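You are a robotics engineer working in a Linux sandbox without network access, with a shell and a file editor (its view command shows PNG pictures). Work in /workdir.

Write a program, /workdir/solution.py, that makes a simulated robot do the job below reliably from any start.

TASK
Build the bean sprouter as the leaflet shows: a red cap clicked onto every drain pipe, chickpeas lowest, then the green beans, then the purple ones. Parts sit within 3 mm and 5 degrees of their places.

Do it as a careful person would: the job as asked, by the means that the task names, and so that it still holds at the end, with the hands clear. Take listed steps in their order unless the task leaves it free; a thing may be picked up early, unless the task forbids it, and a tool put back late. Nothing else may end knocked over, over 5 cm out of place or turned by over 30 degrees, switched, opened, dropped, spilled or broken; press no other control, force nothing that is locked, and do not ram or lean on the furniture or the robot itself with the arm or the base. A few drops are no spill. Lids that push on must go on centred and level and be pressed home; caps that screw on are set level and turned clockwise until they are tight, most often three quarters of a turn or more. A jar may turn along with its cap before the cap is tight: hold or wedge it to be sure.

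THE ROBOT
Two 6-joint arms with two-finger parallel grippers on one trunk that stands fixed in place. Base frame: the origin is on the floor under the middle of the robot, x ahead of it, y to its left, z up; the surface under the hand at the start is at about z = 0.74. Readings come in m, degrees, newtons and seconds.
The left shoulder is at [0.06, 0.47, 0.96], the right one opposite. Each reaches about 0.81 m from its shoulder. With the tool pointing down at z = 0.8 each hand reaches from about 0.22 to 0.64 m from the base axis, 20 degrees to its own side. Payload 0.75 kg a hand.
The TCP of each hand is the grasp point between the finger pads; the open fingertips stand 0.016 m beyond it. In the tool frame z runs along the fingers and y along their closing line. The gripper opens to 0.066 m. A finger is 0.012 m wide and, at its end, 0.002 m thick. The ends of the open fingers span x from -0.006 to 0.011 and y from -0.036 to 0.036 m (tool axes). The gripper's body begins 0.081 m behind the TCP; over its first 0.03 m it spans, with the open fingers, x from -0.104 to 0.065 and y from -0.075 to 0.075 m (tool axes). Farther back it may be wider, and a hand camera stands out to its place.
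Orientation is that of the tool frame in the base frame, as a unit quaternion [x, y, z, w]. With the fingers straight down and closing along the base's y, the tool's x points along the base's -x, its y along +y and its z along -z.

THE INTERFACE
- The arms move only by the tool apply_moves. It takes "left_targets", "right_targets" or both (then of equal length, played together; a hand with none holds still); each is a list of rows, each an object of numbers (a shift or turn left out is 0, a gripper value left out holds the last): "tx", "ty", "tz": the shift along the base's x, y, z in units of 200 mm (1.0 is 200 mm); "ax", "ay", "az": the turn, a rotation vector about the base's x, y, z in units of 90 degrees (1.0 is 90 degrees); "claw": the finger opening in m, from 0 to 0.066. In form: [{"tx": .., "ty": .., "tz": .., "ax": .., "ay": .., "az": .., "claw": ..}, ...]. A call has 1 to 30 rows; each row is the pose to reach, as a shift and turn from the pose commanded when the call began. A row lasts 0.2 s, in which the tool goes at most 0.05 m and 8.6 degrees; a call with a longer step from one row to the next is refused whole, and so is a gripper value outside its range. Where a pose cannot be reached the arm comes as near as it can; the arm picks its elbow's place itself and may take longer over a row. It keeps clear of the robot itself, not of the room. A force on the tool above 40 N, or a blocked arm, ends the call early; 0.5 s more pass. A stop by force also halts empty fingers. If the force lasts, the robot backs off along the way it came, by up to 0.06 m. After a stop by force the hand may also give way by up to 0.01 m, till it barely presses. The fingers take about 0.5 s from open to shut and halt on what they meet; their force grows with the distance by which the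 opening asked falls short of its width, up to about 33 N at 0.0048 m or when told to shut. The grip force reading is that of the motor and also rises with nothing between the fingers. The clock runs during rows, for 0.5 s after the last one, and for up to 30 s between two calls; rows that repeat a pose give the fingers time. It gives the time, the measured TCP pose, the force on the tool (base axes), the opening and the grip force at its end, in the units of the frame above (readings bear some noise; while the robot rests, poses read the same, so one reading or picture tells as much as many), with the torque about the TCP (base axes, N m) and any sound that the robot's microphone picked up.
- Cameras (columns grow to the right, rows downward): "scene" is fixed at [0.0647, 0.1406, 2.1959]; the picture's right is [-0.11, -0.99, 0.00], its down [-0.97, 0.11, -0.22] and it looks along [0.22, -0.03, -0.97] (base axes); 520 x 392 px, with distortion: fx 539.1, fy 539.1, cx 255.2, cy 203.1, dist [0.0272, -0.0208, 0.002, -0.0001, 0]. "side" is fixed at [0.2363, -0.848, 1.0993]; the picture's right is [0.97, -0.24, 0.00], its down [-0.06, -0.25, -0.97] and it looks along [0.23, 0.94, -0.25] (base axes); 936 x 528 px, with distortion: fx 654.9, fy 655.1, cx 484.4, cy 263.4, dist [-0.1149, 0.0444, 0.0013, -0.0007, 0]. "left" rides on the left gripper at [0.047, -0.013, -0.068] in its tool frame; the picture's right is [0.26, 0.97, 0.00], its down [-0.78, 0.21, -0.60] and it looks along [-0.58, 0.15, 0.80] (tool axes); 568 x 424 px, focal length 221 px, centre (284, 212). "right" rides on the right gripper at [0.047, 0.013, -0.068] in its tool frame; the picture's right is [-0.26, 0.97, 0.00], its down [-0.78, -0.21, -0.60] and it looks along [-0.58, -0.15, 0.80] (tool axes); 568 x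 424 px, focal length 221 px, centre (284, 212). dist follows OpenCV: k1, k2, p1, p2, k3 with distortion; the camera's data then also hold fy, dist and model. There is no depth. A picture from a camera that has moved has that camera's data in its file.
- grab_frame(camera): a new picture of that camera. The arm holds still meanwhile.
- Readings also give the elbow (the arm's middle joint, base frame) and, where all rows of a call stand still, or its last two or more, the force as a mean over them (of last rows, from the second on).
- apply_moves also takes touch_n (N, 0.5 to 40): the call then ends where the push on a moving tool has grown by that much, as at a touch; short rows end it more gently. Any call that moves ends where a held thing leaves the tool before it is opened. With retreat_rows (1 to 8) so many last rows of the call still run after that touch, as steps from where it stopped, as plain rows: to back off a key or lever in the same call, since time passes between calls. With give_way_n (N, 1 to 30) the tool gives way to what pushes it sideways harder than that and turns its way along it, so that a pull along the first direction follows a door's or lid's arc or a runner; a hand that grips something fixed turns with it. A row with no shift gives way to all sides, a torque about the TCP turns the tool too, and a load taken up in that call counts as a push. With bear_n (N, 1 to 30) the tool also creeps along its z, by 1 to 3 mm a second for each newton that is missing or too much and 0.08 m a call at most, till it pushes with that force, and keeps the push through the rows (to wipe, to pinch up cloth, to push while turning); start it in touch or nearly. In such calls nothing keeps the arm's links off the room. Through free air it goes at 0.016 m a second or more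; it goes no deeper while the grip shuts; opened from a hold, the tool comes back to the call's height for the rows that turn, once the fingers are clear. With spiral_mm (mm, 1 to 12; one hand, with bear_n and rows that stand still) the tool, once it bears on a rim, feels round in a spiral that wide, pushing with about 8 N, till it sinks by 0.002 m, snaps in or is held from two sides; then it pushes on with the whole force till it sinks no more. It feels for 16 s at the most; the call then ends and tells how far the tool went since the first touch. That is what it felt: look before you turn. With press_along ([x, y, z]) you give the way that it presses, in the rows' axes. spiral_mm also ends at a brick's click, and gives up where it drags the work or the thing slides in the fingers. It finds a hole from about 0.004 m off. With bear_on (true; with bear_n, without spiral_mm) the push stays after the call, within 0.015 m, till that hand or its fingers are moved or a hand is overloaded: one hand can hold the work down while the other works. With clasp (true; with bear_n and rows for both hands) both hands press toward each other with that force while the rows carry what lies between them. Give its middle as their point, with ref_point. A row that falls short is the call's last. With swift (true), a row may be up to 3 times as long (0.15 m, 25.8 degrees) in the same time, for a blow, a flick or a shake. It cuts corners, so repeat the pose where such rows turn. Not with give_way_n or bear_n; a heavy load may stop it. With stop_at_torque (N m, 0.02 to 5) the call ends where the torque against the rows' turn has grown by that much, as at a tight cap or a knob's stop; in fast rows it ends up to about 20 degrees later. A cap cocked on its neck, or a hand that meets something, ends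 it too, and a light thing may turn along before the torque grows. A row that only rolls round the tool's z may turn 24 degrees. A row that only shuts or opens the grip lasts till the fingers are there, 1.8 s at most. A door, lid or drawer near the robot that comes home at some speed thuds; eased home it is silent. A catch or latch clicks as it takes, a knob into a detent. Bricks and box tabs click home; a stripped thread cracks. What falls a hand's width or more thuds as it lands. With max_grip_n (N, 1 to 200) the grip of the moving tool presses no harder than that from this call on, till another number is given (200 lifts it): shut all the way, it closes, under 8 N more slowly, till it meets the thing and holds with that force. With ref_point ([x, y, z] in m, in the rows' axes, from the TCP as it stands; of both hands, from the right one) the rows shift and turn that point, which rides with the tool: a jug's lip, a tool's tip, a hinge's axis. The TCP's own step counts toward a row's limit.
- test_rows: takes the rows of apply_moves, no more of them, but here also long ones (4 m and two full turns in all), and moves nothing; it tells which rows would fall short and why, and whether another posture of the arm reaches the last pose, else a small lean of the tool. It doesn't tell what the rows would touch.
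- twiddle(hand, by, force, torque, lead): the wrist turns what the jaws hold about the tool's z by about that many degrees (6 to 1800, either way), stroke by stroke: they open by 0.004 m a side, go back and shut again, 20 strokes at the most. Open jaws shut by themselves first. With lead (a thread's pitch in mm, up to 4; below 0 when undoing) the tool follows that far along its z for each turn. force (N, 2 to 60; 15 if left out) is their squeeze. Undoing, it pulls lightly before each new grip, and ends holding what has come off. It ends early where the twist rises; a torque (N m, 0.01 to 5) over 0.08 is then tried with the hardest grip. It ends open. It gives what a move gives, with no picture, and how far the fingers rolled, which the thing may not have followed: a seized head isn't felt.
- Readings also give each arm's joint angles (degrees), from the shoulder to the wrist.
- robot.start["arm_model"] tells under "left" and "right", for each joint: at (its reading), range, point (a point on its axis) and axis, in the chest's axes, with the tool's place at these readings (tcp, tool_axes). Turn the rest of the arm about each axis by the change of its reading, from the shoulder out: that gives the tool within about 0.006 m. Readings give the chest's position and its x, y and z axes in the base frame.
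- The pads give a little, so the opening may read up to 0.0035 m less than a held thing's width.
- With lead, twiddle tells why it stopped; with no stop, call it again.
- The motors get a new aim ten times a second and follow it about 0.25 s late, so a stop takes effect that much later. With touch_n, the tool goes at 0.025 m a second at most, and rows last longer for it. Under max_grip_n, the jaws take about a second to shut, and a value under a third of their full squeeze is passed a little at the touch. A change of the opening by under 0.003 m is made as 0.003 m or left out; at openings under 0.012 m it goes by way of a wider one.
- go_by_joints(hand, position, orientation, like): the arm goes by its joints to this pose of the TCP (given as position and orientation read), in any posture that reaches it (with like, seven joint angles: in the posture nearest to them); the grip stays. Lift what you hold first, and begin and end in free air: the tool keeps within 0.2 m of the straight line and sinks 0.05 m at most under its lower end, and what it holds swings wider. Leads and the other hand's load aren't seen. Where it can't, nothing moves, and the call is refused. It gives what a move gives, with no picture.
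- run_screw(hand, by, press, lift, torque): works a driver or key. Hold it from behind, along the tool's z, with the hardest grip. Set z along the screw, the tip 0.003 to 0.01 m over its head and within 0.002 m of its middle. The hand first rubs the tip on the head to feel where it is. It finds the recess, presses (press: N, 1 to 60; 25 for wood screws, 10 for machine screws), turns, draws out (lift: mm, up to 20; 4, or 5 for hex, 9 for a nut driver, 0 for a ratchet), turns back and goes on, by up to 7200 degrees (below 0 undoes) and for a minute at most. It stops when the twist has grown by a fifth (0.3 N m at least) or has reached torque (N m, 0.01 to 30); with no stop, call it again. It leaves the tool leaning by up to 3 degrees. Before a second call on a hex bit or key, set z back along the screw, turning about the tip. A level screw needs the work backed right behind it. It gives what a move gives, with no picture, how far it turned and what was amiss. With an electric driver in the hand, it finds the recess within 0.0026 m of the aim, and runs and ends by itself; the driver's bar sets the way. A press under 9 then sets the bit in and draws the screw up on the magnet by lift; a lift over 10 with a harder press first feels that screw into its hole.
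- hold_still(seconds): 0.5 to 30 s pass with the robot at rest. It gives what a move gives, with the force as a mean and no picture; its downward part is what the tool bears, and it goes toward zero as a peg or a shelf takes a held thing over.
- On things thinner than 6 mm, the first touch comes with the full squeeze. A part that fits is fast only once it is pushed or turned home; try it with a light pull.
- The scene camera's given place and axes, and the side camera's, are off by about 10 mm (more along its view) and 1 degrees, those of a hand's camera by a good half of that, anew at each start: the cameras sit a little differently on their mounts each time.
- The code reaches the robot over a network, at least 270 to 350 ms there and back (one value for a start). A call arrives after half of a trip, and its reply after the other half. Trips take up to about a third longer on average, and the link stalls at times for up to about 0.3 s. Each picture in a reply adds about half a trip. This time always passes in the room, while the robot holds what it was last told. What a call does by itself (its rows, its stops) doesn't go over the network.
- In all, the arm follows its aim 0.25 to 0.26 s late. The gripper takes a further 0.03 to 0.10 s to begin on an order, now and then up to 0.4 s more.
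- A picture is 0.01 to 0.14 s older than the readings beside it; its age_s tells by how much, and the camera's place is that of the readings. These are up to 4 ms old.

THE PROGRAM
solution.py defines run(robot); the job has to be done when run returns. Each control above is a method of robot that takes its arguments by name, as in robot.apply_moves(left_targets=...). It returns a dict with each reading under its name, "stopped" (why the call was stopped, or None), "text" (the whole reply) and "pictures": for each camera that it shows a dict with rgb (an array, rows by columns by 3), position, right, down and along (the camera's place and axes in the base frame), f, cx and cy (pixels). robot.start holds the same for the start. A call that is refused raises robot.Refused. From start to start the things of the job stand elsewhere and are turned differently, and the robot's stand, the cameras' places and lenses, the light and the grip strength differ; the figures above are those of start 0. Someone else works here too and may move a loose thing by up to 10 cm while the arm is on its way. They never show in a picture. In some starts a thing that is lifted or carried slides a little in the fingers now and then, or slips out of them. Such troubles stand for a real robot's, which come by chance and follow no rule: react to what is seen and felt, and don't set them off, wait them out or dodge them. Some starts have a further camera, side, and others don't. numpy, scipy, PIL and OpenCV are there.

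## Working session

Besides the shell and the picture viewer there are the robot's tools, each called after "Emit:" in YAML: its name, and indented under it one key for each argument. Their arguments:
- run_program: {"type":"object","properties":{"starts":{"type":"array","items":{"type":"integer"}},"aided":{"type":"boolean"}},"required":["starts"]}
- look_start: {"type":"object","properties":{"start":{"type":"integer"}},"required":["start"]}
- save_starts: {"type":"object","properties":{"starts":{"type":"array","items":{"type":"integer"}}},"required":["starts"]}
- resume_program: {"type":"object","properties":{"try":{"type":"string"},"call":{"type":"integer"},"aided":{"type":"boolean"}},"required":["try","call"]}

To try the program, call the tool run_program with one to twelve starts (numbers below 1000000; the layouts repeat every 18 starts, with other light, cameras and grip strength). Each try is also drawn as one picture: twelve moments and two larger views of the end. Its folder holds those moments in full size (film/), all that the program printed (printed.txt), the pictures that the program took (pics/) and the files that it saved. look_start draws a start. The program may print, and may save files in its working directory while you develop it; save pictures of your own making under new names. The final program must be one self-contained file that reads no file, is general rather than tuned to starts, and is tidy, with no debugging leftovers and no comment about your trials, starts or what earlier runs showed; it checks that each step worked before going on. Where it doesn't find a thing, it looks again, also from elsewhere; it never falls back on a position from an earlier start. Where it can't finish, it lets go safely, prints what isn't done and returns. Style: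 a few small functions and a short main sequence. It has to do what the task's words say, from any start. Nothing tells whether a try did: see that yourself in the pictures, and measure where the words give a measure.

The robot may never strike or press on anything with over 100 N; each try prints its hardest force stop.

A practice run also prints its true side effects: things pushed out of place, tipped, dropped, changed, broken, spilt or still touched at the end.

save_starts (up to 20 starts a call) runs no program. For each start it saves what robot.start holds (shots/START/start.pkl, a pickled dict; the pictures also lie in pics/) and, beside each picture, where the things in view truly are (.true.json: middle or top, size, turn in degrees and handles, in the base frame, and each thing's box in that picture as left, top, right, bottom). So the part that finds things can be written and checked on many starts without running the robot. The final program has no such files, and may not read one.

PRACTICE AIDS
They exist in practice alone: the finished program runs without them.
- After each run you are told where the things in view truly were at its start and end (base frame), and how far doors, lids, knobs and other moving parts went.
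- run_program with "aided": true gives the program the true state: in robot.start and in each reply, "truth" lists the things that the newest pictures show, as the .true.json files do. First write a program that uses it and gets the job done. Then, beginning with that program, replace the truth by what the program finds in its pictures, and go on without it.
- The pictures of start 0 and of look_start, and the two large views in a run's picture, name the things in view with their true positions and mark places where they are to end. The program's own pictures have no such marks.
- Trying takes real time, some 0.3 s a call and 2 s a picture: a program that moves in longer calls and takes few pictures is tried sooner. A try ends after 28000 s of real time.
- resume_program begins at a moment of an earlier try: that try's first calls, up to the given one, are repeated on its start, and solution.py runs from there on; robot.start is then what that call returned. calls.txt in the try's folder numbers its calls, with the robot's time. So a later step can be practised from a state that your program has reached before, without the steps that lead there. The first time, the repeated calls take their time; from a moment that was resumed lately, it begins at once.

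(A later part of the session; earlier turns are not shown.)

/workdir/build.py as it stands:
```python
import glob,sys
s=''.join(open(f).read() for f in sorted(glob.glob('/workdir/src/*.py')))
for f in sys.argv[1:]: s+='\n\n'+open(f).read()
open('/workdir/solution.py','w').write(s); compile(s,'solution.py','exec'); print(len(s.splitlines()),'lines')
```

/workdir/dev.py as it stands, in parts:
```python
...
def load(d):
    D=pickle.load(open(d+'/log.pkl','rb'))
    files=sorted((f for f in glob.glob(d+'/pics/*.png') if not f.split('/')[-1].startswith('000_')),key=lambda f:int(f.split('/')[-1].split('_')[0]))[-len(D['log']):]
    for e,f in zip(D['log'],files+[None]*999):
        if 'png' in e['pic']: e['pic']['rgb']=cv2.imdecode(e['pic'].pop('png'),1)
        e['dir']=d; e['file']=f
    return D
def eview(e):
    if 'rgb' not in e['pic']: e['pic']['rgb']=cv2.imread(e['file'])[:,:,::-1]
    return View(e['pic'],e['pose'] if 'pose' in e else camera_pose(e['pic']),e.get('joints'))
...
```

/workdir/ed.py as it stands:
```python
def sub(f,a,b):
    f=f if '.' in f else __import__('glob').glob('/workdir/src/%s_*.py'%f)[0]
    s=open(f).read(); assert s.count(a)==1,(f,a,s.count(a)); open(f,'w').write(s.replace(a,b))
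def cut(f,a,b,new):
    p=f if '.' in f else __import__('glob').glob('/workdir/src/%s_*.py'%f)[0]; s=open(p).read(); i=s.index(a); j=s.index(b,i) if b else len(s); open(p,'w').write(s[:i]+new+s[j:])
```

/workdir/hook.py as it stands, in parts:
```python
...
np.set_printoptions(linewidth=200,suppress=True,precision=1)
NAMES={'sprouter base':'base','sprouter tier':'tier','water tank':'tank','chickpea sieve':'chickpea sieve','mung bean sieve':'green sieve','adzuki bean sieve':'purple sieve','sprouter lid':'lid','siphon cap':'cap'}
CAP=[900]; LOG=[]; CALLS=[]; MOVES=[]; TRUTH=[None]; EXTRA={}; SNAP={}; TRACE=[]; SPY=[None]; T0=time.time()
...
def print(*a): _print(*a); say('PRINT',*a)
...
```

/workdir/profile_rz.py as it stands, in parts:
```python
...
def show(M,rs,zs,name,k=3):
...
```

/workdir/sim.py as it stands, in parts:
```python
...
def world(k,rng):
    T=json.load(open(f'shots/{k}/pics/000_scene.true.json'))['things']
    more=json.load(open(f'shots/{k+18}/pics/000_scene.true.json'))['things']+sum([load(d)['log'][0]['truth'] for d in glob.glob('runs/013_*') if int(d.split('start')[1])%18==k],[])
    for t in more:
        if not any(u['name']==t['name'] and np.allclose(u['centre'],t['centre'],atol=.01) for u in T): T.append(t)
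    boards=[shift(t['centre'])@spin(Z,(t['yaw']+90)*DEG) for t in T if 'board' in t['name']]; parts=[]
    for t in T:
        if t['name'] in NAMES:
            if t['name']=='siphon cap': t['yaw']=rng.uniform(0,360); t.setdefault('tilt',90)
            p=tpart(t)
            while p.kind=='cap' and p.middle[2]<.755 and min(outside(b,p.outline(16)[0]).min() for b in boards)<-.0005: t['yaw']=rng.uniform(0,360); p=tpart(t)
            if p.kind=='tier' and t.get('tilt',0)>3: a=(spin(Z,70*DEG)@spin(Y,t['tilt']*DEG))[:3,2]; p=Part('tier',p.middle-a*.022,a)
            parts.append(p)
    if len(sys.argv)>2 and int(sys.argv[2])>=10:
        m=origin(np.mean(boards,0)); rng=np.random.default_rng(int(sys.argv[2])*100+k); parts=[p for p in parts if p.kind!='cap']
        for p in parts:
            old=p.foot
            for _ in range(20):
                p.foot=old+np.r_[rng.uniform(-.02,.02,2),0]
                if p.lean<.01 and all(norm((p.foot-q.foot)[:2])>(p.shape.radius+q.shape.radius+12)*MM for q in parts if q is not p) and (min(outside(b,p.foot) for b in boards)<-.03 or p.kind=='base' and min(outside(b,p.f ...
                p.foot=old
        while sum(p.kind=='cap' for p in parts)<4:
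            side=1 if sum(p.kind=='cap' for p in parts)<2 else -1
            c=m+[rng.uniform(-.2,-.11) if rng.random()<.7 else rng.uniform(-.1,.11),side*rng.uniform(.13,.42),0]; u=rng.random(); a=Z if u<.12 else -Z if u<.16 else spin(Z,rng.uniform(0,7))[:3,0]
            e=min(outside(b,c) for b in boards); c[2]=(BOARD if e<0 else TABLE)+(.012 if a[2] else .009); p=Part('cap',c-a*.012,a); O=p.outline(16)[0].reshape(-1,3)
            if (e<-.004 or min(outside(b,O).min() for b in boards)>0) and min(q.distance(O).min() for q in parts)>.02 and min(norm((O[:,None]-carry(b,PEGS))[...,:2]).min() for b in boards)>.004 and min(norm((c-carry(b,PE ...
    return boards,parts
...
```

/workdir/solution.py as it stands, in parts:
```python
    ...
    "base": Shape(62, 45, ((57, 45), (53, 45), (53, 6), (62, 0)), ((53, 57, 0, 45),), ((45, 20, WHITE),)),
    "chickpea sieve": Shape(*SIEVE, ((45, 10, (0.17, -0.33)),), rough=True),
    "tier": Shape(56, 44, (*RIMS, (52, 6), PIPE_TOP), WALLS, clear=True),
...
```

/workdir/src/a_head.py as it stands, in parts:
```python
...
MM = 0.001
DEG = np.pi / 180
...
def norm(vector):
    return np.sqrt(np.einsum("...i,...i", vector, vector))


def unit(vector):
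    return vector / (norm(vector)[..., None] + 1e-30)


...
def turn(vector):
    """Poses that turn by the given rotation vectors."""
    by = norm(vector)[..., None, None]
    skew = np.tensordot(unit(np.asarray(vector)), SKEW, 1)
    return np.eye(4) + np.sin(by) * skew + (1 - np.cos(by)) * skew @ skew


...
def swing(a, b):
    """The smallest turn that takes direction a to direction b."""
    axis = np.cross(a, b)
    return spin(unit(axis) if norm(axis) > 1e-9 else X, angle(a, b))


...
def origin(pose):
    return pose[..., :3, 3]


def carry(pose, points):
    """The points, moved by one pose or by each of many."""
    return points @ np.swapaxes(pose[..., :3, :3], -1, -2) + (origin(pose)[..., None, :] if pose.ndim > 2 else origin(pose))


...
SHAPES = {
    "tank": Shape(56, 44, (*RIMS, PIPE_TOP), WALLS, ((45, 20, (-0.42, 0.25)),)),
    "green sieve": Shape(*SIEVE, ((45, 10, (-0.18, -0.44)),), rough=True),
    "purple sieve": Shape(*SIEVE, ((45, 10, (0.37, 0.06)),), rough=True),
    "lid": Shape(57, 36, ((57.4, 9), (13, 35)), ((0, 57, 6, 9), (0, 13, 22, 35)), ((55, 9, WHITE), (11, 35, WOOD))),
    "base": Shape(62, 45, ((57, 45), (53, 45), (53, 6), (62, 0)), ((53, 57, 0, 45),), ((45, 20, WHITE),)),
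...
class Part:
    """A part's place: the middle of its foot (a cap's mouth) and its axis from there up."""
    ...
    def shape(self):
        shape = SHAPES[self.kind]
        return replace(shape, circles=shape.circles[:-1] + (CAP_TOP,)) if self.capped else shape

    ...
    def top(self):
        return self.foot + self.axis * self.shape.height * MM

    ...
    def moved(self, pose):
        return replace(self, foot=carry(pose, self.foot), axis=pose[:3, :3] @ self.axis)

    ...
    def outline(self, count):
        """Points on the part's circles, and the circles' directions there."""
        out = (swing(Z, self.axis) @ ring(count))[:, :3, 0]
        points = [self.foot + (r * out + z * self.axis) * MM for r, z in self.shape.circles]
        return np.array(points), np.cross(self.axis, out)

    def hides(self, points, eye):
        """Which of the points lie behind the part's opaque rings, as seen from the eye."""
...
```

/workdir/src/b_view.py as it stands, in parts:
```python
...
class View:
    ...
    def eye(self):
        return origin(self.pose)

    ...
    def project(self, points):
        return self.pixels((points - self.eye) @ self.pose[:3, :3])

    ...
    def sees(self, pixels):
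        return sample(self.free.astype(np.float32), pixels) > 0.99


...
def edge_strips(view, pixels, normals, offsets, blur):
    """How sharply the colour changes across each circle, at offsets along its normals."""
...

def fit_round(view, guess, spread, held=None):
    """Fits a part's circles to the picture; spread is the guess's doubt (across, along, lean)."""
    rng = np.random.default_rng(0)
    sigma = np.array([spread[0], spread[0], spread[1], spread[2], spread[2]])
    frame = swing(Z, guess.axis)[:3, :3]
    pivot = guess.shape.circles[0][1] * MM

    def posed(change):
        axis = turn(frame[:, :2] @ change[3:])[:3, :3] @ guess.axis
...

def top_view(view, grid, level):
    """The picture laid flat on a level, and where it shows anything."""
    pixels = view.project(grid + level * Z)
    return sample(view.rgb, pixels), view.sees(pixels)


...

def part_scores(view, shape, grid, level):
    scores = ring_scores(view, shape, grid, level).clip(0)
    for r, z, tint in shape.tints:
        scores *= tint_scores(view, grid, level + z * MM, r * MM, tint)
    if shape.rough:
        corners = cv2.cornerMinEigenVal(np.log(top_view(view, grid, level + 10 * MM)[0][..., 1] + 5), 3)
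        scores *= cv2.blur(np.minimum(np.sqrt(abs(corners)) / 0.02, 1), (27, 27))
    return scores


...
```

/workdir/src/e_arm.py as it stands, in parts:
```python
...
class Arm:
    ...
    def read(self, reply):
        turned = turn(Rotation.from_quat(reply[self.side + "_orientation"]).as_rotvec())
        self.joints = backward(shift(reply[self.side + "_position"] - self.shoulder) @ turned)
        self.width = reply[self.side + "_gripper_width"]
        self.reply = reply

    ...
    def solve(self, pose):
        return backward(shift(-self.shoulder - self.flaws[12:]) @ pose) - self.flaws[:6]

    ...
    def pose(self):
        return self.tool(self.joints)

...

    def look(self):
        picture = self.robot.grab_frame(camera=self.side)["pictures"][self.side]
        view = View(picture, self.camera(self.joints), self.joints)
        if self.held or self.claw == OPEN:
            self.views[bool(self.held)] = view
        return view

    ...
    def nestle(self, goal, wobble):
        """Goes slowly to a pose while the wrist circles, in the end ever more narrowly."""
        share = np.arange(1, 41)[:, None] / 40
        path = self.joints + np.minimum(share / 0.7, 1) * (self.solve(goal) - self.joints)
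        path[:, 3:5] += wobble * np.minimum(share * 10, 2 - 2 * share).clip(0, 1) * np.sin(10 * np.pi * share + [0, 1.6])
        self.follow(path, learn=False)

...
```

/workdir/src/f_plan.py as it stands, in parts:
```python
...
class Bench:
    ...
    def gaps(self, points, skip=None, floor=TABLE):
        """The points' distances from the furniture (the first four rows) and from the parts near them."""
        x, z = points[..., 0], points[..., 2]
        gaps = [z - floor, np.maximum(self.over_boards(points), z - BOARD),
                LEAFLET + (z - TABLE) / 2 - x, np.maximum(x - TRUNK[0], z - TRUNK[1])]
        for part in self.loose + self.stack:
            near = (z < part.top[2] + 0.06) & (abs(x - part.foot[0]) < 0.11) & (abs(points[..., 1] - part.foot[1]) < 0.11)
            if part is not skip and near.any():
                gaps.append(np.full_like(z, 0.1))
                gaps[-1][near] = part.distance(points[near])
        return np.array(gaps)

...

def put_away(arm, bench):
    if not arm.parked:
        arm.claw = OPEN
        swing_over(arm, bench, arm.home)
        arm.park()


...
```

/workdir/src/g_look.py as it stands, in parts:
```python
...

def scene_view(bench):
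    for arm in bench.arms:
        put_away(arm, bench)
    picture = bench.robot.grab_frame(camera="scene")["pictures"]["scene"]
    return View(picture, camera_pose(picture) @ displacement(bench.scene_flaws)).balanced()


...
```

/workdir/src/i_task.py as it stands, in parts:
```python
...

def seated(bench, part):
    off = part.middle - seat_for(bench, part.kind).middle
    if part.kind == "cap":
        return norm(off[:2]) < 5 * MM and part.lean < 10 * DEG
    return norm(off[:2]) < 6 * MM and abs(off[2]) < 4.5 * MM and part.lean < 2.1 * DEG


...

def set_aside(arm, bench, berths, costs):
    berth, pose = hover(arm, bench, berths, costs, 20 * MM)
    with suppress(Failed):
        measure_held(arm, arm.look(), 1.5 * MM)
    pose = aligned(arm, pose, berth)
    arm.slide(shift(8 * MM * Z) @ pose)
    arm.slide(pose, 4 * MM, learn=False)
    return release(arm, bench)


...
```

```bash
cd /workdir && cp src/b_view.py /tmp/b_old.py && cat > /tmp/e.py <<'E'
exec(open('/workdir/ed.py').read())
cut('b','def fit_round(','def top_view','''class RoundFit:
    """A part's circles in a picture, under a change (three shifts, two turns) of its guessed place."""

    def __init__(self, view, guess, spread, held):
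        self.view, self.guess, self.held = view, guess, held
        self.change, self.sigma = np.zeros(5), np.repeat(spread, (2, 1, 2))
        self.axes, self.rng = swing(Z, guess.axis)[:3, :3], np.random.default_rng(0)

    def posed(self, more=0):
        change, guess = self.change + more, self.guess
        axis = turn(self.axes[:, :2] @ change[3:])[:3, :3] @ guess.axis
        pivot = guess.shape.circles[0][1] * MM
        return replace(guess, foot=guess.foot + self.axes @ change[:3] + (guess.axis - axis) * pivot, axis=axis)

    def linearised(self):
        """The circles' pixels, their normals, how a change moves them along those, and which of them show."""
        view, part = self.view, self.posed()
        points, along = part.outline(180)
        pixels = view.project(points)
        normals = unit(view.project(points + 1e-4 * along) - pixels)[..., ::-1] * [1, -1]
        moves = [view.project(self.posed(1e-5 * step).outline(180)[0]) - pixels for step in np.eye(5)]
        slopes = np.stack([(move * normals).sum(-1).ravel() * 1e5 for move in moves], 1)
        shown = ~part.hides(points, view.eye) & view.sees(pixels)
        if self.held is not None:
            shown &= ~self.held.hides(points, view.eye)
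        return pixels, normals, slopes, shown.ravel()

    def best_try(self, strips, offsets, slopes, search):
        """Of random changes, ever closer around the best ones, that which puts the circles on the most edges."""
        tries = self.rng.normal(size=(4000, 5)) * search
        for shrink in 0.4 * 0.7 ** np.arange(6):
            columns = np.interp(tries @ slopes.T, offsets, np.arange(len(offsets))).round().astype(int)
            score = strips[np.arange(len(strips)), columns].mean(1)
            best = tries[np.argsort(0.002 * (((self.change + tries) / self.sigma) ** 2).sum(1) - score)[:30]]
            tries = np.r_[best, np.repeat(best, 25, 0) + self.rng.normal(size=(750, 5)) * search * shrink]
        return best[0]

    def search(self):
        """Brings the circles within a few pixels of their edges; tells whether enough of them shows."""
        search, reach = self.sigma, np.inf
        while reach >= 3:
            pixels, normals, slopes, shown = self.linearised()
            if shown.sum() < 40:
                return False
            reach = max(np.median(norm(slopes[shown] * search)), 1.0)
            blur, offsets = max(reach / 8, 0.7), np.linspace(-3 * reach - 5, 3 * reach + 5, 121)
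            strips, seen = edge_strips(self.view, pixels, normals, offsets, blur)
            strips = strips * blur / (strips * blur + self.guess.shape.contrast)
            strips = strips - ndimage.gaussian_filter1d(strips, (4 * blur + 2) / (offsets[1] - offsets[0]), axis=1)
            self.change += self.best_try((strips * seen)[shown][::3], offsets, slopes[shown][::3], search)
            search = np.minimum(search, 0.3 * reach / np.sqrt((slopes[shown] ** 2).mean(0)))
        return True

    def polish(self):
        """Draws the circles onto the nearest edges; gives the share of them that lies on one."""
        offsets = np.linspace(-2, 2, 17)
        for _ in range(3):
            pixels, normals, slopes, shown = self.linearised()
            strips, _ = edge_strips(self.view, pixels, normals, offsets, 0.6)
            peak, strength = offsets[strips.argmax(1)], strips.max(1)
            weight = shown * (abs(peak) < 2) * strength / (strength + self.guess.shape.contrast)
            pull = weight / (1 + (peak / 0.8) ** 2) / 10
            system = (slopes.T * pull) @ slopes + np.diag(self.sigma ** -2)
            self.change += np.linalg.solve(system, slopes.T @ (pull * peak) - self.change / self.sigma ** 2)
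        return (weight * (abs(peak) <= 1)).sum() / max(shown.sum(), 150)


def fit_round(view, guess, spread, held=None):
    """Fits a part's circles to the picture; spread is the guess's doubt (across, along, lean)."""
    fit = RoundFit(view, guess, spread, held)
    if not fit.search():
        return replace(guess, quality=0.0)
    quality = fit.polish()
    return replace(fit.posed(), quality=quality)


''')
sub('a','''    return points @ np.swapaxes(pose[..., :3, :3], -1, -2) + (origin(pose)[..., None, :] if pose.ndim > 2 else origin(pose))
''','''    offset = origin(pose)[..., None, :] if pose.ndim > 2 else origin(pose)
    return points @ np.swapaxes(pose[..., :3, :3], -1, -2) + offset
''')
sub('e','''        path[:, 3:5] += wobble * np.minimum(share * 10, 2 - 2 * share).clip(0, 1) * np.sin(10 * np.pi * share + [0, 1.6])
''','''        width = wobble * np.minimum(share * 10, 2 - 2 * share).clip(0, 1)
        path[:, 3:5] += width * np.sin(10 * np.pi * share + [0, 1.6])
''')
sub('f','''            near = (z < part.top[2] + 0.06) & (abs(x - part.foot[0]) < 0.11) & (abs(points[..., 1] - part.foot[1]) < 0.11)
''','''            near = (z < part.top[2] + 0.06) & (abs(x - part.foot[0]) < 0.11) & (abs(y - part.foot[1]) < 0.11)
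''')
sub('f','        x, z = points[..., 0], points[..., 2]\n','        x, y, z = np.moveaxis(points, -1, 0)\n')
sub('b','''def part_scores(view, shape, grid, level):
''','''def part_scores(view, shape, grid, level):
    """For each place of the grid, how well edges, colours and grain suit the shape standing there."""
''')
sub('f','''def put_away(arm, bench):
''','''def put_away(arm, bench):
    """Opens the hand and takes it up and out of the way."""
''')
sub('g','''def scene_view(bench):
''','''def scene_view(bench):
    """A picture from the scene camera with both arms out of it."""
''')
sub('i','''def seated(bench, part):
''','''def seated(bench, part):
    """Whether the part, as it was last seen, is in the next seat."""
''')
sub('i','''def set_aside(arm, bench, berths, costs):
''','''def set_aside(arm, bench, berths, costs):
    """Sets the held part gently into one of the berths; gives it where it should now be."""
''')
sub('e','''    def look(self):
''','''    def look(self):
        """A new picture; it is also kept to know what the open or the holding fingers cover."""
''')
E
python3 /tmp/e.py && python3 build.py hook.py && cat dev.py | head -30; cat > t56.py <<'E'
exec(open('dev.py').read())
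s=open('/tmp/b_old.py').read(); exec(s[s.index('def fit_round('):s.index('def top_view')].replace('def fit_round','def old_fit'))
D=load('runs/025_start97'); worst=0; n=0
for e in D['log']:
    if e.get('guess') and e['guess']['kind'] in('tier','tank','lid','base'):
        try: v=eview(e)
        except Exception as x: continue
        g=Part(**e['guess']); h=e.get('held') and e['held']['kind'] in SHAPES and Part(**e['held']).moved(e['tool']) or None
        for sp in((4*MM,2.3*MM,.7*DEG),(9*MM,8*MM,7*DEG)):
            a,b=old_fit(v,g,sp,h),fit_round(v,g,sp,h); worst=max(worst,norm(a.foot-b.foot)/MM,abs(a.quality-b.quality)); n+=1
print(n,worst)
E
OMP_NUM_THREADS=1 python3 t56.py
```

```text
1666 lines
import glob,pickle,json,sys,time
for f in sorted(glob.glob('/workdir/src/*.py'))+['/workdir/hook.py']: exec(compile(open(f).read(),f,'exec'))
import builtins; print=builtins.print
from mont import mont
def load(d):
    D=pickle.load(open(d+'/log.pkl','rb'))
    files=sorted((f for f in glob.glob(d+'/pics/*.png') if not f.split('/')[-1].startswith('000_')),key=lambda f:int(f.split('/')[-1].split('_')[0]))[-len(D['log']):]
    for e,f in zip(D['log'],files+[None]*999):
        if 'png' in e['pic']: e['pic']['rgb']=cv2.imdecode(e['pic'].pop('png'),1)
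        e['dir']=d; e['file']=f
    return D
def eview(e):
    if 'rgb' not in e['pic']: e['pic']['rgb']=cv2.imread(e['file'])[:,:,::-1]
    return View(e['pic'],e['pose'] if 'pose' in e else camera_pose(e['pic']),e.get('joints'))
class Fake:
    def __init__(s,start): s.start=start
def draw(view,parts,scale=1,crop=None,points=None):
    im=cv2.resize(view.rgb[:,:,::-1].astype(np.uint8),None,fx=scale,fy=scale,interpolation=cv2.INTER_CUBIC)
    for p in parts:
        P=p.outline(40 if p.kind!='cap' else 16)[0]; uv=view.project(P); ok=~p.hides(P,view.eye) if p.kind!='cap' else np.ones(uv.shape[:2],bool)
        for u in uv[ok]: cv2.circle(im,tuple(np.clip((u+.5)*scale-.5,-99,9999).round().astype(int)),1,(255,0,255) if p.kind!='cap' else (0,255,0),-1)
    if points is not None:
        for u in view.project(points): cv2.circle(im,tuple(np.clip((u+.5)*scale-.5,-99,9999).round().astype(int)),1,(0,255,255),-1)
    if crop is not None: im=im[max(crop[1],0)*scale:crop[3]*scale,max(crop[0],0)*scale:crop[2]*scale]
    return im
88 0
```

```bash
cd /workdir && export OMP_NUM_THREADS=1 OPENBLAS_NUM_THREADS=1; (python3 sim.py 3 1 | cut -c1-120) & (python3 sim.py 13 14 | cut -c1-120); wait; python3 build.py; rm -rf src_028; cp -r src src_028; cp solution.py solution_028.py
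cat > judge.py <<'E'
"""judge.py < text of 'truly, at the end' lines"""
import re,sys,numpy as np
Zs={'sprouter base':[762],'sprouter tier':[801,839,877],'water tank':[915],'sprouter lid':[949],'siphon cap':[795,833,871,909],'chickpea sieve':[797],'mung bean sieve':[835],'adzuki bean sieve':[873]}
for l in sys.stdin:
    P=[(n.strip(),np.array(eval(c))*1000) for n,c in re.findall(r'([a-z ]+) middle (\[[^]]*\])',l) if n.strip() in Zs]
    if not P: continue
    b=[p for n,p in P if n=='sprouter base'][0]
    ok=all(len(z:=sorted(p[2] for n,p in P if n==k))==len(v) and np.abs(np.subtract(z,v)).max()<1.5 for k,v in Zs.items())
    print(l[:4],'heights ok' if ok else 'BAD','worst off axis %.1f'%max(np.hypot(*(p-b)[:2]) for n,p in P))
E
```

```text
13 site [330.  40.] calls 389 time 1039 cpu 21 tie:l0/0.3 cap:r35/2.5 cap:NoneNone/7.0 cap:r10/0.7 chi:r20/1.4 tie:l0/0.
3 site [370. 110.] calls 395 time 1048 cpu 22 tie:l0/0.3 cap:r28/1.6 cap:NoneNone/7.0 cap:l0/0.7 chi:r28/2.9 tie:l11/0.2
1565 lines
```

Emit:
run_program:
  starts: [100,101,102,103,104,105,106,107,108,109,110,111]

```text
start 100: the program ran to its end; ended at 1366 s after 513 calls; force stops 0; side effects: none; picture: runs/028_start100/film.png
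truly, at the start (base frame, m): sprouter base middle [0.612, -0.085, 0.762], turned 67.0 degrees; sprouter tier middle [0.644, 0.263, 0.774], turned -107.0 degrees; chickpea sieve middle [0.593, -0.256, 0.766], turned -84.0 degrees; sprouter tier middle [0.607, 0.088, 0.774], turned -90.0 degrees; mung bean sieve middle [0.635, -0.437, 0.766], turned -18.0 degrees; sprouter tier middle [0.474, 0.3, 0.774], turned 26.0 degrees; adzuki bean sieve middle [0.459, -0.277, 0.766], turned -73.0 degrees; water tank middle [0.466, 0.122, 0.774], turned -94.0 degrees; sprouter lid middle [0.49, -0.455, 0.77], turned 92.0 degrees; siphon cap middle [0.344, 0.33, 0.749], turned 86.0 degrees; siphon cap middle [0.372, 0.062, 0.761], turned 129.0 degrees; siphon cap middle [0.32, -0.292, 0.752], turned 170.0 degrees; siphon cap middle [0.362, -0.41, 0.764], turned -90.0 degrees; light bamboo board middle [0.507, 0.16, 0.75], turned -90.0 degrees; dark bamboo board middle [0.507, -0.33, 0.75], turned -90.0 degrees
truly, at the end (base frame, m): sprouter base middle [0.386, -0.064, 0.762], turned 64.0 degrees; sprouter tier middle [0.386, -0.065, 0.877], turned -155.0 degrees; chickpea sieve middle [0.385, -0.065, 0.797], turned -41.0 degrees; sprouter tier middle [0.386, -0.065, 0.801], turned -112.0 degrees; mung bean sieve middle [0.386, -0.066, 0.835], turned 14.0 degrees; sprouter tier middle [0.386, -0.065, 0.839], turned 66.0 degrees; adzuki bean sieve middle [0.386, -0.065, 0.873], turned -3.0 degrees; water tank middle [0.385, -0.065, 0.915], turned -103.0 degrees; sprouter lid middle [0.384, -0.064, 0.949], turned 149.0 degrees; siphon cap middle [0.386, -0.065, 0.871], turned -18.0 degrees; siphon cap middle [0.385, -0.065, 0.909], turned 161.0 degrees; siphon cap middle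 [0.386, -0.065, 0.795], turned -2.0 degrees; siphon cap middle [0.386, -0.065, 0.833], turned -19.0 degrees

start 101: the program ran to its end; ended at 1543 s after 567 calls; force stops 0; side effects: none; picture: runs/028_start101/film.png
truly, at the start (base frame, m): sprouter base middle [0.489, 0.065, 0.762], turned -92.0 degrees; sprouter tier middle [0.557, 0.382, 0.774], turned -90.0 degrees; chickpea sieve middle [0.558, -0.075, 0.766], turned -17.0 degrees; sprouter tier middle [0.547, 0.217, 0.774], turned 93.0 degrees; mung bean sieve middle [0.581, -0.273, 0.766], turned 139.0 degrees; sprouter tier middle [0.412, 0.382, 0.774], turned -90.0 degrees; adzuki bean sieve middle [0.412, -0.108, 0.766], turned -90.0 degrees; water tank middle [0.412, 0.238, 0.774], turned -90.0 degrees; sprouter lid middle [0.412, -0.252, 0.77], turned -90.0 degrees; siphon cap middle [0.568, 0.471, 0.749], turned 165.0 degrees; siphon cap middle [0.304, 0.305, 0.761], turned -177.0 degrees; siphon cap middle [0.312, -0.1, 0.764], turned -90.0 degrees; siphon cap middle [0.345, -0.343, 0.749], turned 169.0 degrees; dark bamboo board middle [0.457, -0.18, 0.75], turned -90.0 degrees; light bamboo board middle [0.457, 0.31, 0.75], turned -90.0 degrees
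truly, at the end (base frame, m): sprouter base middle [0.332, 0.042, 0.762], turned -89.0 degrees; sprouter tier middle [0.331, 0.042, 0.839], turned -157.0 degrees; chickpea sieve middle [0.333, 0.044, 0.797], turned -6.0 degrees; sprouter tier middle [0.332, 0.043, 0.801], turned 66.0 degrees; mung bean sieve middle [0.332, 0.044, 0.835], turned 152.0 degrees; sprouter tier middle [0.331, 0.042, 0.877], turned -105.0 degrees; adzuki bean sieve middle [0.332, 0.042, 0.873], turned -91.0 degrees; water tank middle [0.332, 0.043, 0.915], turned -106.0 degrees; sprouter lid middle [0.332, 0.042, 0.949], turned -138.0 degrees; siphon cap middle [0.332, 0.043, 0.909], turned -156.0 degrees; siphon cap middle [0.331, 0.042, 0.833], turned 66.0 degrees; siphon cap middle [0.332, 0.043, 0.795], turned -99.0 degrees; siphon cap middle [0.331, 0.042, 0.871], turned 0.0 degrees
Trouble with the chickpea sieve: the chickpea sieve has moved.

start 102: the program ran to its end; ended at 1308 s after 503 calls; force stops 0; side effects: none; picture: runs/028_start102/film.png
truly, at the start (base frame, m): sprouter base middle [0.497, -0.045, 0.762], turned 101.0 degrees; sprouter tier middle [0.582, 0.349, 0.774], turned 6.0 degrees; chickpea sieve middle [0.533, -0.26, 0.766], turned 178.0 degrees; sprouter tier middle [0.557, 0.138, 0.774], turned -90.0 degrees; mung bean sieve middle [0.609, -0.392, 0.766], turned -157.0 degrees; sprouter tier middle [0.412, 0.282, 0.774], turned -90.0 degrees; adzuki bean sieve middle [0.368, -0.216, 0.766], turned 88.0 degrees; water tank middle [0.412, 0.138, 0.774], turned -90.0 degrees; sprouter lid middle [0.402, -0.39, 0.77], turned 166.0 degrees; siphon cap middle [0.374, 0.371, 0.749], turned -41.0 degrees; siphon cap middle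 [0.294, 0.228, 0.761], turned 64.0 degrees; siphon cap middle [0.263, -0.251, 0.752], turned 175.0 degrees; siphon cap middle [0.303, -0.447, 0.749], turned -4.0 degrees; light bamboo board middle [0.457, 0.21, 0.75], turned -90.0 degrees; dark bamboo board middle [0.457, -0.28, 0.75], turned -90.0 degrees
truly, at the end (base frame, m): sprouter base middle [0.335, -0.005, 0.762], turned 105.0 degrees; sprouter tier middle [0.335, -0.007, 0.877], turned -33.0 degrees; chickpea sieve middle [0.336, -0.005, 0.797], turned -137.0 degrees; sprouter tier middle [0.335, -0.006, 0.801], turned -112.0 degrees; mung bean sieve middle [0.336, -0.005, 0.835], turned -121.0 degrees; sprouter tier middle [0.336, -0.006, 0.839], turned -78.0 degrees; adzuki bean sieve middle [0.335, -0.007, 0.873], turned 117.0 degrees; water tank middle [0.335, -0.007, 0.915], turned -66.0 degrees; sprouter lid middle [0.335, -0.006, 0.949], turned 83.0 degrees; siphon cap middle [0.335, -0.007, 0.871], turned 2.0 degrees; siphon cap middle [0.335, -0.006, 0.795], turned 89.0 degrees; siphon cap middle [0.336, -0.006, 0.833], turned 99.0 degrees; siphon cap middle [0.335, -0.007, 0.909], turned -19.0 degrees

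start 103: the program ran to its end; ended at 1402 s after 522 calls; force stops 0; side effects: none; picture: runs/028_start103/film.png
truly, at the start (base frame, m): sprouter base middle [0.544, 0.065, 0.762], turned -86.0 degrees; sprouter tier middle [0.556, 0.477, 0.77], turned -13.0 degrees; chickpea sieve middle [0.557, -0.113, 0.766], turned -90.0 degrees; sprouter tier middle [0.557, 0.238, 0.774], turned -90.0 degrees; mung bean sieve middle [0.615, -0.27, 0.766], turned 139.0 degrees; sprouter tier middle [0.361, 0.451, 0.774], turned 88.0 degrees; adzuki bean sieve middle [0.387, -0.086, 0.766], turned 24.0 degrees; water tank middle [0.412, 0.238, 0.774], turned -90.0 degrees; sprouter lid middle [0.412, -0.257, 0.77], turned -90.0 degrees; siphon cap middle [0.316, 0.356, 0.761], turned -38.0 degrees; siphon cap middle [0.521, 0.352, 0.761], turned -97.0 degrees; siphon cap middle [0.295, -0.102, 0.761], turned 153.0 degrees; siphon cap middle [0.297, -0.25, 0.761], turned 81.0 degrees; light bamboo board middle [0.457, 0.31, 0.75], turned -90.0 degrees; dark bamboo board middle [0.457, -0.185, 0.75], turned -90.0 degrees; sprouter leaflet middle [0.761, 0.162, 0.873], turned -90.0 degrees
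truly, at the end (base frame, m): sprouter base middle [0.332, 0.033, 0.762], turned -85.0 degrees; sprouter tier middle [0.332, 0.033, 0.839], turned -98.0 degrees; chickpea sieve middle [0.332, 0.034, 0.797], turned -34.0 degrees; sprouter tier middle [0.332, 0.033, 0.801], turned -113.0 degrees; mung bean sieve middle [0.332, 0.033, 0.835], turned 166.0 degrees; sprouter tier middle [0.331, 0.032, 0.877], turned 100.0 degrees; adzuki bean sieve middle [0.332, 0.032, 0.873], turned 31.0 degrees; water tank middle [0.332, 0.032, 0.915], turned -100.0 degrees; sprouter lid middle [0.332, 0.032, 0.949], turned -122.0 degrees; siphon cap middle [0.331, 0.032, 0.871], turned -10.0 degrees; siphon cap middle [0.332, 0.032, 0.909], turned -8.0 degrees; siphon cap middle [0.332, 0.033, 0.795], turned 77.0 degrees; siphon cap middle [0.332, 0.033, 0.833], turned -82.0 degrees

start 104: the program ran to its end; ended at 1482 s after 551 calls; force stops 0; side effects: none; picture: runs/028_start104/film.png
truly, at the start (base frame, m): sprouter base middle [0.536, -0.029, 0.762], turned 165.0 degrees; sprouter tier middle [0.557, 0.282, 0.774], turned -90.0 degrees; chickpea sieve middle [0.548, -0.205, 0.766], turned -88.0 degrees; sprouter tier middle [0.557, 0.138, 0.774], turned -90.0 degrees; mung bean sieve middle [0.587, -0.401, 0.766], turned 24.0 degrees; sprouter tier middle [0.412, 0.282, 0.774], turned -90.0 degrees; adzuki bean sieve middle [0.403, -0.211, 0.766], turned -88.0 degrees; water tank middle [0.412, 0.138, 0.774], turned -90.0 degrees; sprouter lid middle [0.408, -0.376, 0.77], turned -7.0 degrees; siphon cap middle [0.524, 0.374, 0.749], turned -87.0 degrees; siphon cap middle [0.311, 0.112, 0.761], turned 180.0 degrees; siphon cap middle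 [0.262, -0.351, 0.749], turned 179.0 degrees; siphon cap middle [0.267, -0.264, 0.752], turned 156.0 degrees; light bamboo board middle [0.457, 0.21, 0.75], turned -90.0 degrees; dark bamboo board middle [0.451, -0.281, 0.75], turned -88.0 degrees
truly, at the end (base frame, m): sprouter base middle [0.335, -0.006, 0.762], turned 158.0 degrees; sprouter tier middle [0.336, -0.006, 0.839], turned -105.0 degrees; chickpea sieve middle [0.336, -0.005, 0.797], turned -6.0 degrees; sprouter tier middle [0.336, -0.007, 0.801], turned -115.0 degrees; mung bean sieve middle [0.337, -0.005, 0.835], turned 72.0 degrees; sprouter tier middle [0.335, -0.006, 0.877], turned -89.0 degrees; adzuki bean sieve middle [0.333, -0.006, 0.873], turned -65.0 degrees; water tank middle [0.334, -0.006, 0.915], turned -72.0 degrees; sprouter lid middle [0.334, -0.005, 0.949], turned 126.0 degrees; siphon cap middle [0.334, -0.006, 0.909], turned 112.0 degrees; siphon cap middle [0.336, -0.007, 0.795], turned 101.0 degrees; siphon cap middle [0.335, -0.006, 0.871], turned 40.0 degrees; siphon cap middle [0.336, -0.006, 0.833], turned 148.0 degrees

start 105: the program ran to its end; ended at 1455 s after 554 calls; force stops 0; side effects: none; picture: runs/028_start105/film.png
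truly, at the start (base frame, m): sprouter base middle [0.559, 0.048, 0.762], turned 2.0 degrees; sprouter tier middle [0.594, 0.447, 0.774], turned 72.0 degrees; chickpea sieve middle [0.537, -0.108, 0.766], turned 94.0 degrees; sprouter tier middle [0.549, 0.236, 0.774], turned -86.0 degrees; mung bean sieve middle [0.557, -0.252, 0.766], turned -90.0 degrees; sprouter tier middle [0.395, 0.37, 0.774], turned -86.0 degrees; adzuki bean sieve middle [0.412, -0.108, 0.766], turned -90.0 degrees; water tank middle [0.404, 0.227, 0.774], turned -86.0 degrees; sprouter lid middle [0.412, -0.252, 0.77], turned -90.0 degrees; siphon cap middle [0.341, 0.467, 0.752], turned 94.0 degrees; siphon cap middle [0.282, 0.267, 0.761], turned 127.0 degrees; siphon cap middle [0.316, -0.121, 0.761], turned 77.0 degrees; siphon cap middle [0.439, -0.368, 0.749], turned -156.0 degrees; light bamboo board middle [0.445, 0.302, 0.75], turned -86.0 degrees; dark bamboo board middle [0.457, -0.18, 0.75], turned -90.0 degrees; sprouter leaflet middle [0.773, 0.058, 0.873], turned -83.0 degrees
truly, at the end (base frame, m): sprouter base middle [0.336, 0.049, 0.762], turned 5.0 degrees; sprouter tier middle [0.336, 0.048, 0.877], turned 21.0 degrees; chickpea sieve middle [0.335, 0.049, 0.797], turned 113.0 degrees; sprouter tier middle [0.335, 0.049, 0.801], turned -88.0 degrees; mung bean sieve middle [0.336, 0.048, 0.835], turned -38.0 degrees; sprouter tier middle [0.335, 0.048, 0.839], turned -95.0 degrees; adzuki bean sieve middle [0.334, 0.048, 0.873], turned -84.0 degrees; water tank middle [0.335, 0.05, 0.915], turned -89.0 degrees; sprouter lid middle [0.335, 0.05, 0.949], turned 6.0 degrees; siphon cap middle [0.336, 0.048, 0.871], turned 57.0 degrees; siphon cap middle [0.335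, 0.048, 0.833], turned 74.0 degrees; siphon cap middle [0.335, 0.049, 0.795], turned 9.0 degrees; siphon cap middle [0.335, 0.05, 0.909], turned 95.0 degrees
Trouble with the base: the base has moved.

start 106: the program ran to its end; ended at 1466 s after 549 calls; force stops 0; side effects: none; picture: runs/028_start106/film.png
truly, at the start (base frame, m): sprouter base middle [0.533, 0.066, 0.762], turned -90.0 degrees; sprouter tier middle [0.578, 0.467, 0.774], turned -146.0 degrees; chickpea sieve middle [0.519, -0.139, 0.766], turned 176.0 degrees; sprouter tier middle [0.554, 0.248, 0.774], turned -85.0 degrees; mung bean sieve middle [0.571, -0.287, 0.766], turned -155.0 degrees; sprouter tier middle [0.382, 0.431, 0.774], turned 171.0 degrees; adzuki bean sieve middle [0.395, -0.099, 0.766], turned -88.0 degrees; water tank middle [0.409, 0.235, 0.774], turned -85.0 degrees; sprouter lid middle [0.399, -0.243, 0.77], turned -88.0 degrees; siphon cap middle [0.285, 0.44, 0.761], turned 66.0 degrees; siphon cap middle [0.343, 0.331, 0.761], turned 52.0 degrees; siphon cap middle [0.287, -0.127, 0.761], turned -2.0 degrees; siphon cap middle [0.287, -0.276, 0.761], turned -27.0 degrees; light bamboo board middle [0.448, 0.311, 0.75], turned -85.0 degrees; dark bamboo board middle [0.442, -0.17, 0.75], turned -88.0 degrees
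truly, at the end (base frame, m): sprouter base middle [0.318, 0.045, 0.762], turned -93.0 degrees; sprouter tier middle [0.32, 0.043, 0.877], turned 147.0 degrees; chickpea sieve middle [0.32, 0.044, 0.797], turned -161.0 degrees; sprouter tier middle [0.319, 0.045, 0.801], turned -115.0 degrees; mung bean sieve middle [0.32, 0.044, 0.835], turned -144.0 degrees; sprouter tier middle [0.32, 0.044, 0.839], turned 152.0 degrees; adzuki bean sieve middle [0.319, 0.044, 0.873], turned -94.0 degrees; water tank middle [0.319, 0.042, 0.915], turned -88.0 degrees; sprouter lid middle [0.319, 0.042, 0.949], turned -122.0 degrees; siphon cap middle [0.319, 0.042, 0.909], turned 30.0 degrees; siphon cap middle [0.32, 0.044, 0.833], turned 30.0 degrees; siphon cap middle [0.319, 0.045, 0.795], turned 50.0 degrees; siphon cap middle [0.32, 0.043, 0.871], turned -15.0 degrees
Trouble with the cap: no way to take the cap.
Trouble with the cap: no way to take the cap.

start 107: the program ran to its end; ended at 1289 s after 495 calls; force stops 0; side effects: none; picture: runs/028_start107/film.png
truly, at the start (base frame, m): sprouter base middle [0.506, 0.071, 0.762], turned -104.0 degrees; sprouter tier middle [0.619, 0.425, 0.774], turned 154.0 degrees; chickpea sieve middle [0.55, -0.095, 0.766], turned -82.0 degrees; sprouter tier middle [0.546, 0.254, 0.774], turned -95.0 degrees; mung bean sieve middle [0.548, -0.28, 0.766], turned -140.0 degrees; sprouter tier middle [0.442, 0.416, 0.774], turned 21.0 degrees; adzuki bean sieve middle [0.415, -0.112, 0.766], turned -92.0 degrees; water tank middle [0.401, 0.265, 0.774], turned -95.0 degrees; sprouter lid middle [0.411, -0.256, 0.77], turned -92.0 degrees; siphon cap middle [0.292, 0.331, 0.761], turned -35.0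 degrees; siphon cap middle [0.293, 0.233, 0.761], turned 157.0 degrees; siphon cap middle [0.262, -0.061, 0.749], turned -116.0 degrees; siphon cap middle [0.311, -0.261, 0.764], turned -92.0 degrees; light bamboo board middle [0.452, 0.334, 0.75], turned -95.0 degrees; dark bamboo board middle [0.458, -0.185, 0.75], turned -92.0 degrees
truly, at the end (base frame, m): sprouter base middle [0.333, 0.045, 0.762], turned -102.0 degrees; sprouter tier middle [0.333, 0.043, 0.877], turned 94.0 degrees; chickpea sieve middle [0.334, 0.046, 0.797], turned -82.0 degrees; sprouter tier middle [0.334, 0.043, 0.839], turned -133.0 degrees; mung bean sieve middle [0.334, 0.043, 0.835], turned -68.0 degrees; sprouter tier middle [0.334, 0.045, 0.801], turned -4.0 degrees; adzuki bean sieve middle [0.333, 0.044, 0.873], turned -63.0 degrees; water tank middle [0.334, 0.044, 0.915], turned -140.0 degrees; sprouter lid middle [0.334, 0.044, 0.949], turned 3.0 degrees; siphon cap middle [0.333, 0.043, 0.871], turned 30.0 degrees; siphon cap middle [0.334, 0.043, 0.833], turned 42.0 degrees; siphon cap middle [0.334, 0.045, 0.795], turned 1.0 degrees; siphon cap middle [0.334, 0.044, 0.909], turned 35.0 degrees

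start 108: the program ran to its end; ended at 1340 s after 504 calls; force stops 0; side effects: none; picture: runs/028_start108/film.png
truly, at the start (base frame, m): sprouter base middle [0.481, 0.062, 0.762], turned -106.0 degrees; sprouter tier middle [0.608, 0.437, 0.774], turned -146.0 degrees; chickpea sieve middle [0.557, -0.108, 0.766], turned -90.0 degrees; sprouter tier middle [0.543, 0.249, 0.774], turned -99.0 degrees; mung bean sieve middle [0.599, -0.272, 0.766], turned -14.0 degrees; sprouter tier middle [0.422, 0.414, 0.774], turned -99.0 degrees; adzuki bean sieve middle [0.412, -0.108, 0.766], turned -90.0 degrees; water tank middle [0.399, 0.271, 0.774], turned -99.0 degrees; sprouter lid middle [0.431, -0.287, 0.77], turned -4.0 degrees; siphon cap middle [0.311, 0.32, 0.761], turned -179.0 degrees; siphon cap middle [0.299, 0.262, 0.761], turned -117.0 degrees; siphon cap middle [0.337, -0.159, 0.761], turned -139.0 degrees; siphon cap middle [0.258, -0.159, 0.749], turned 179.0 degrees; light bamboo board middle [0.455, 0.335, 0.75], turned -99.0 degrees; dark bamboo board middle [0.457, -0.18, 0.75], turned -90.0 degrees; sprouter leaflet middle [0.774, 0.079, 0.873], turned -90.0 degrees
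truly, at the end (base frame, m): sprouter base middle [0.327, 0.043, 0.762], turned -107.0 degrees; sprouter tier middle [0.324, 0.043, 0.877], turned 153.0 degrees; chickpea sieve middle [0.327, 0.045, 0.797], turned -62.0 degrees; sprouter tier middle [0.326, 0.044, 0.801], turned -146.0 degrees; mung bean sieve middle [0.325, 0.043, 0.835], turned 29.0 degrees; sprouter tier middle [0.325, 0.044, 0.839], turned -97.0 degrees; adzuki bean sieve middle [0.324, 0.043, 0.873], turned -61.0 degrees; water tank middle [0.325, 0.042, 0.915], turned -87.0 degrees; sprouter lid middle [0.326, 0.043, 0.949], turned 93.0 degrees; siphon cap middle [0.324, 0.043, 0.871], turned 15.0 degrees; siphon cap middle [0.325, 0.044, 0.833], turned 51.0 degrees; siphon cap middle [0.326, 0.044, 0.795], turned -22.0 degrees; siphon cap middle [0.325, 0.042, 0.909], turned -55.0 degrees

start 109: the program ran to its end; ended at 1408 s after 534 calls; force stops 0; side effects: none; picture: runs/028_start109/film.png
truly, at the start (base frame, m): sprouter base middle [0.511, 0.06, 0.762], turned -89.0 degrees; sprouter tier middle [0.567, 0.473, 0.771], turned -85.0 degrees; chickpea sieve middle [0.545, -0.103, 0.766], turned -89.0 degrees; sprouter tier middle [0.557, 0.238, 0.774], turned -90.0 degrees; mung bean sieve middle [0.559, -0.277, 0.766], turned -100.0 degrees; sprouter tier middle [0.412, 0.382, 0.774], turned -90.0 degrees; adzuki bean sieve middle [0.43, -0.073, 0.766], turned -81.0 degrees; water tank middle [0.409, 0.217, 0.774], turned -107.0 degrees; sprouter lid middle [0.41, -0.211, 0.77], turned -166.0 degrees; siphon cap middle [0.297, 0.374, 0.761], turned 6.0 degrees; siphon cap middle [0.293, 0.303, 0.761], turned 35.0 degrees; siphon cap middle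 [0.283, -0.206, 0.761], turned -163.0 degrees; siphon cap middle [0.325, -0.352, 0.749], turned -140.0 degrees; light bamboo board middle [0.457, 0.31, 0.75], turned -90.0 degrees; dark bamboo board middle [0.445, -0.176, 0.75], turned -89.0 degrees
truly, at the end (base frame, m): sprouter base middle [0.328, 0.05, 0.762], turned -85.0 degrees; sprouter tier middle [0.328, 0.049, 0.877], turned -139.0 degrees; chickpea sieve middle [0.331, 0.049, 0.797], turned -55.0 degrees; sprouter tier middle [0.33, 0.05, 0.801], turned -119.0 degrees; mung bean sieve middle [0.33, 0.049, 0.835], turned -49.0 degrees; sprouter tier middle [0.329, 0.049, 0.839], turned -102.0 degrees; adzuki bean sieve middle [0.328, 0.049, 0.873], turned -80.0 degrees; water tank middle [0.327, 0.049, 0.915], turned -116.0 degrees; sprouter lid middle [0.327, 0.048, 0.949], turned 159.0 degrees; siphon cap middle [0.328, 0.049, 0.871], turned 64.0 degrees; siphon cap middle [0.329, 0.049, 0.833], turned 38.0 degrees; siphon cap middle [0.33, 0.05, 0.795], turned -69.0 degrees; siphon cap middle [0.327, 0.049, 0.909], turned 138.0 degrees

start 110: the program ran to its end; ended at 1413 s after 517 calls; force stops 0; side effects: none; picture: runs/028_start110/film.png
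truly, at the start (base frame, m): sprouter base middle [0.55, 0.061, 0.762], turned 10.0 degrees; sprouter tier middle [0.601, 0.455, 0.773], turned 36.0 degrees; chickpea sieve middle [0.542, -0.11, 0.766], turned -86.0 degrees; sprouter tier middle [0.554, 0.232, 0.774], turned -92.0 degrees; mung bean sieve middle [0.582, -0.258, 0.766], turned 31.0 degrees; sprouter tier middle [0.367, 0.446, 0.774], turned -13.0 degrees; adzuki bean sieve middle [0.382, -0.097, 0.766], turned 15.0 degrees; water tank middle [0.409, 0.237, 0.774], turned -92.0 degrees; sprouter lid middle [0.406, -0.263, 0.77], turned -86.0 degrees; siphon cap middle [0.301, 0.249, 0.761], turned 39.0 degrees; siphon cap middle [0.31, 0.321, 0.761], turned 102.0 degrees; siphon cap middle [0.303, -0.224, 0.761], turned -180.0 degrees; siphon cap middle [0.264, -0.314, 0.749], turned -178.0 degrees; dark bamboo board middle [0.446, -0.188, 0.75], turned -86.0 degrees; light bamboo board middle [0.456, 0.307, 0.75], turned -92.0 degrees
truly, at the end (base frame, m): sprouter base middle [0.329, 0.026, 0.762], turned 8.0 degrees; sprouter tier middle [0.327, 0.027, 0.877], turned -44.0 degrees; chickpea sieve middle [0.327, 0.026, 0.797], turned -59.0 degrees; sprouter tier middle [0.328, 0.027, 0.801], turned -115.0 degrees; mung bean sieve middle [0.329, 0.028, 0.835], turned 69.0 degrees; sprouter tier middle [0.328, 0.027, 0.839], turned -25.0 degrees; adzuki bean sieve middle [0.328, 0.029, 0.873], turned 17.0 degrees; water tank middle [0.328, 0.028, 0.915], turned -100.0 degrees; sprouter lid middle [0.327, 0.028, 0.949], turned -131.0 degrees; siphon cap middle [0.328, 0.027, 0.795], turned 75.0 degrees; siphon cap middle [0.327, 0.027, 0.871], turned 67.0 degrees; siphon cap middle [0.328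, 0.027, 0.833], turned -26.0 degrees; siphon cap middle [0.328, 0.028, 0.909], turned -57.0 degrees

start 111: the program ran to its end; ended at 1452 s after 556 calls; force stops 0; side effects: none; picture: runs/028_start111/film.png
truly, at the start (base frame, m): sprouter base middle [0.557, 0.115, 0.762], turned -90.0 degrees; sprouter tier middle [0.644, 0.475, 0.774], turned 3.0 degrees; chickpea sieve middle [0.574, -0.018, 0.766], turned 176.0 degrees; sprouter tier middle [0.599, 0.273, 0.774], turned -90.0 degrees; mung bean sieve middle [0.576, -0.178, 0.766], turned 74.0 degrees; sprouter tier middle [0.455, 0.506, 0.771], turned 5.0 degrees; adzuki bean sieve middle [0.451, -0.044, 0.766], turned -92.0 degrees; water tank middle [0.454, 0.272, 0.774], turned -90.0 degrees; sprouter lid middle [0.432, -0.231, 0.77], turned 9.0 degrees; siphon cap middle [0.491, 0.37, 0.761], turned 51.0 degrees; siphon cap middle [0.439, 0.384, 0.761], turned 11.0 degrees; siphon cap middle [0.336, -0.13, 0.761], turned 21.0 degrees; siphon cap middle [0.344, -0.192, 0.764], turned -92.0 degrees; dark bamboo board middle [0.493, -0.118, 0.75], turned -92.0 degrees; light bamboo board middle [0.498, 0.344, 0.75], turned -90.0 degrees
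truly, at the end (base frame, m): sprouter base middle [0.369, 0.101, 0.762], turned -97.0 degrees; sprouter tier middle [0.368, 0.1, 0.877], turned -55.0 degrees; chickpea sieve middle [0.369, 0.101, 0.797], turned -179.0 degrees; sprouter tier middle [0.369, 0.1, 0.801], turned -171.0 degrees; mung bean sieve middle [0.369, 0.101, 0.835], turned 119.0 degrees; sprouter tier middle [0.369, 0.1, 0.839], turned -49.0 degrees; adzuki bean sieve middle [0.369, 0.1, 0.873], turned -85.0 degrees; water tank middle [0.37, 0.101, 0.915], turned -109.0 degrees; sprouter lid middle [0.369, 0.102, 0.949], turned -19.0 degrees; siphon cap middle [0.368, 0.1, 0.871], turned 40.0 degrees; siphon cap middle [0.369, 0.1, 0.833], turned 71.0 degrees; siphon cap middle [0.369, 0.1, 0.795], turned -89.0 degrees; siphon cap middle [0.37, 0.101, 0.909], turned -45.0 degrees
Trouble with the chickpea sieve: the fingers do not get down to the chickpea sieve.
```

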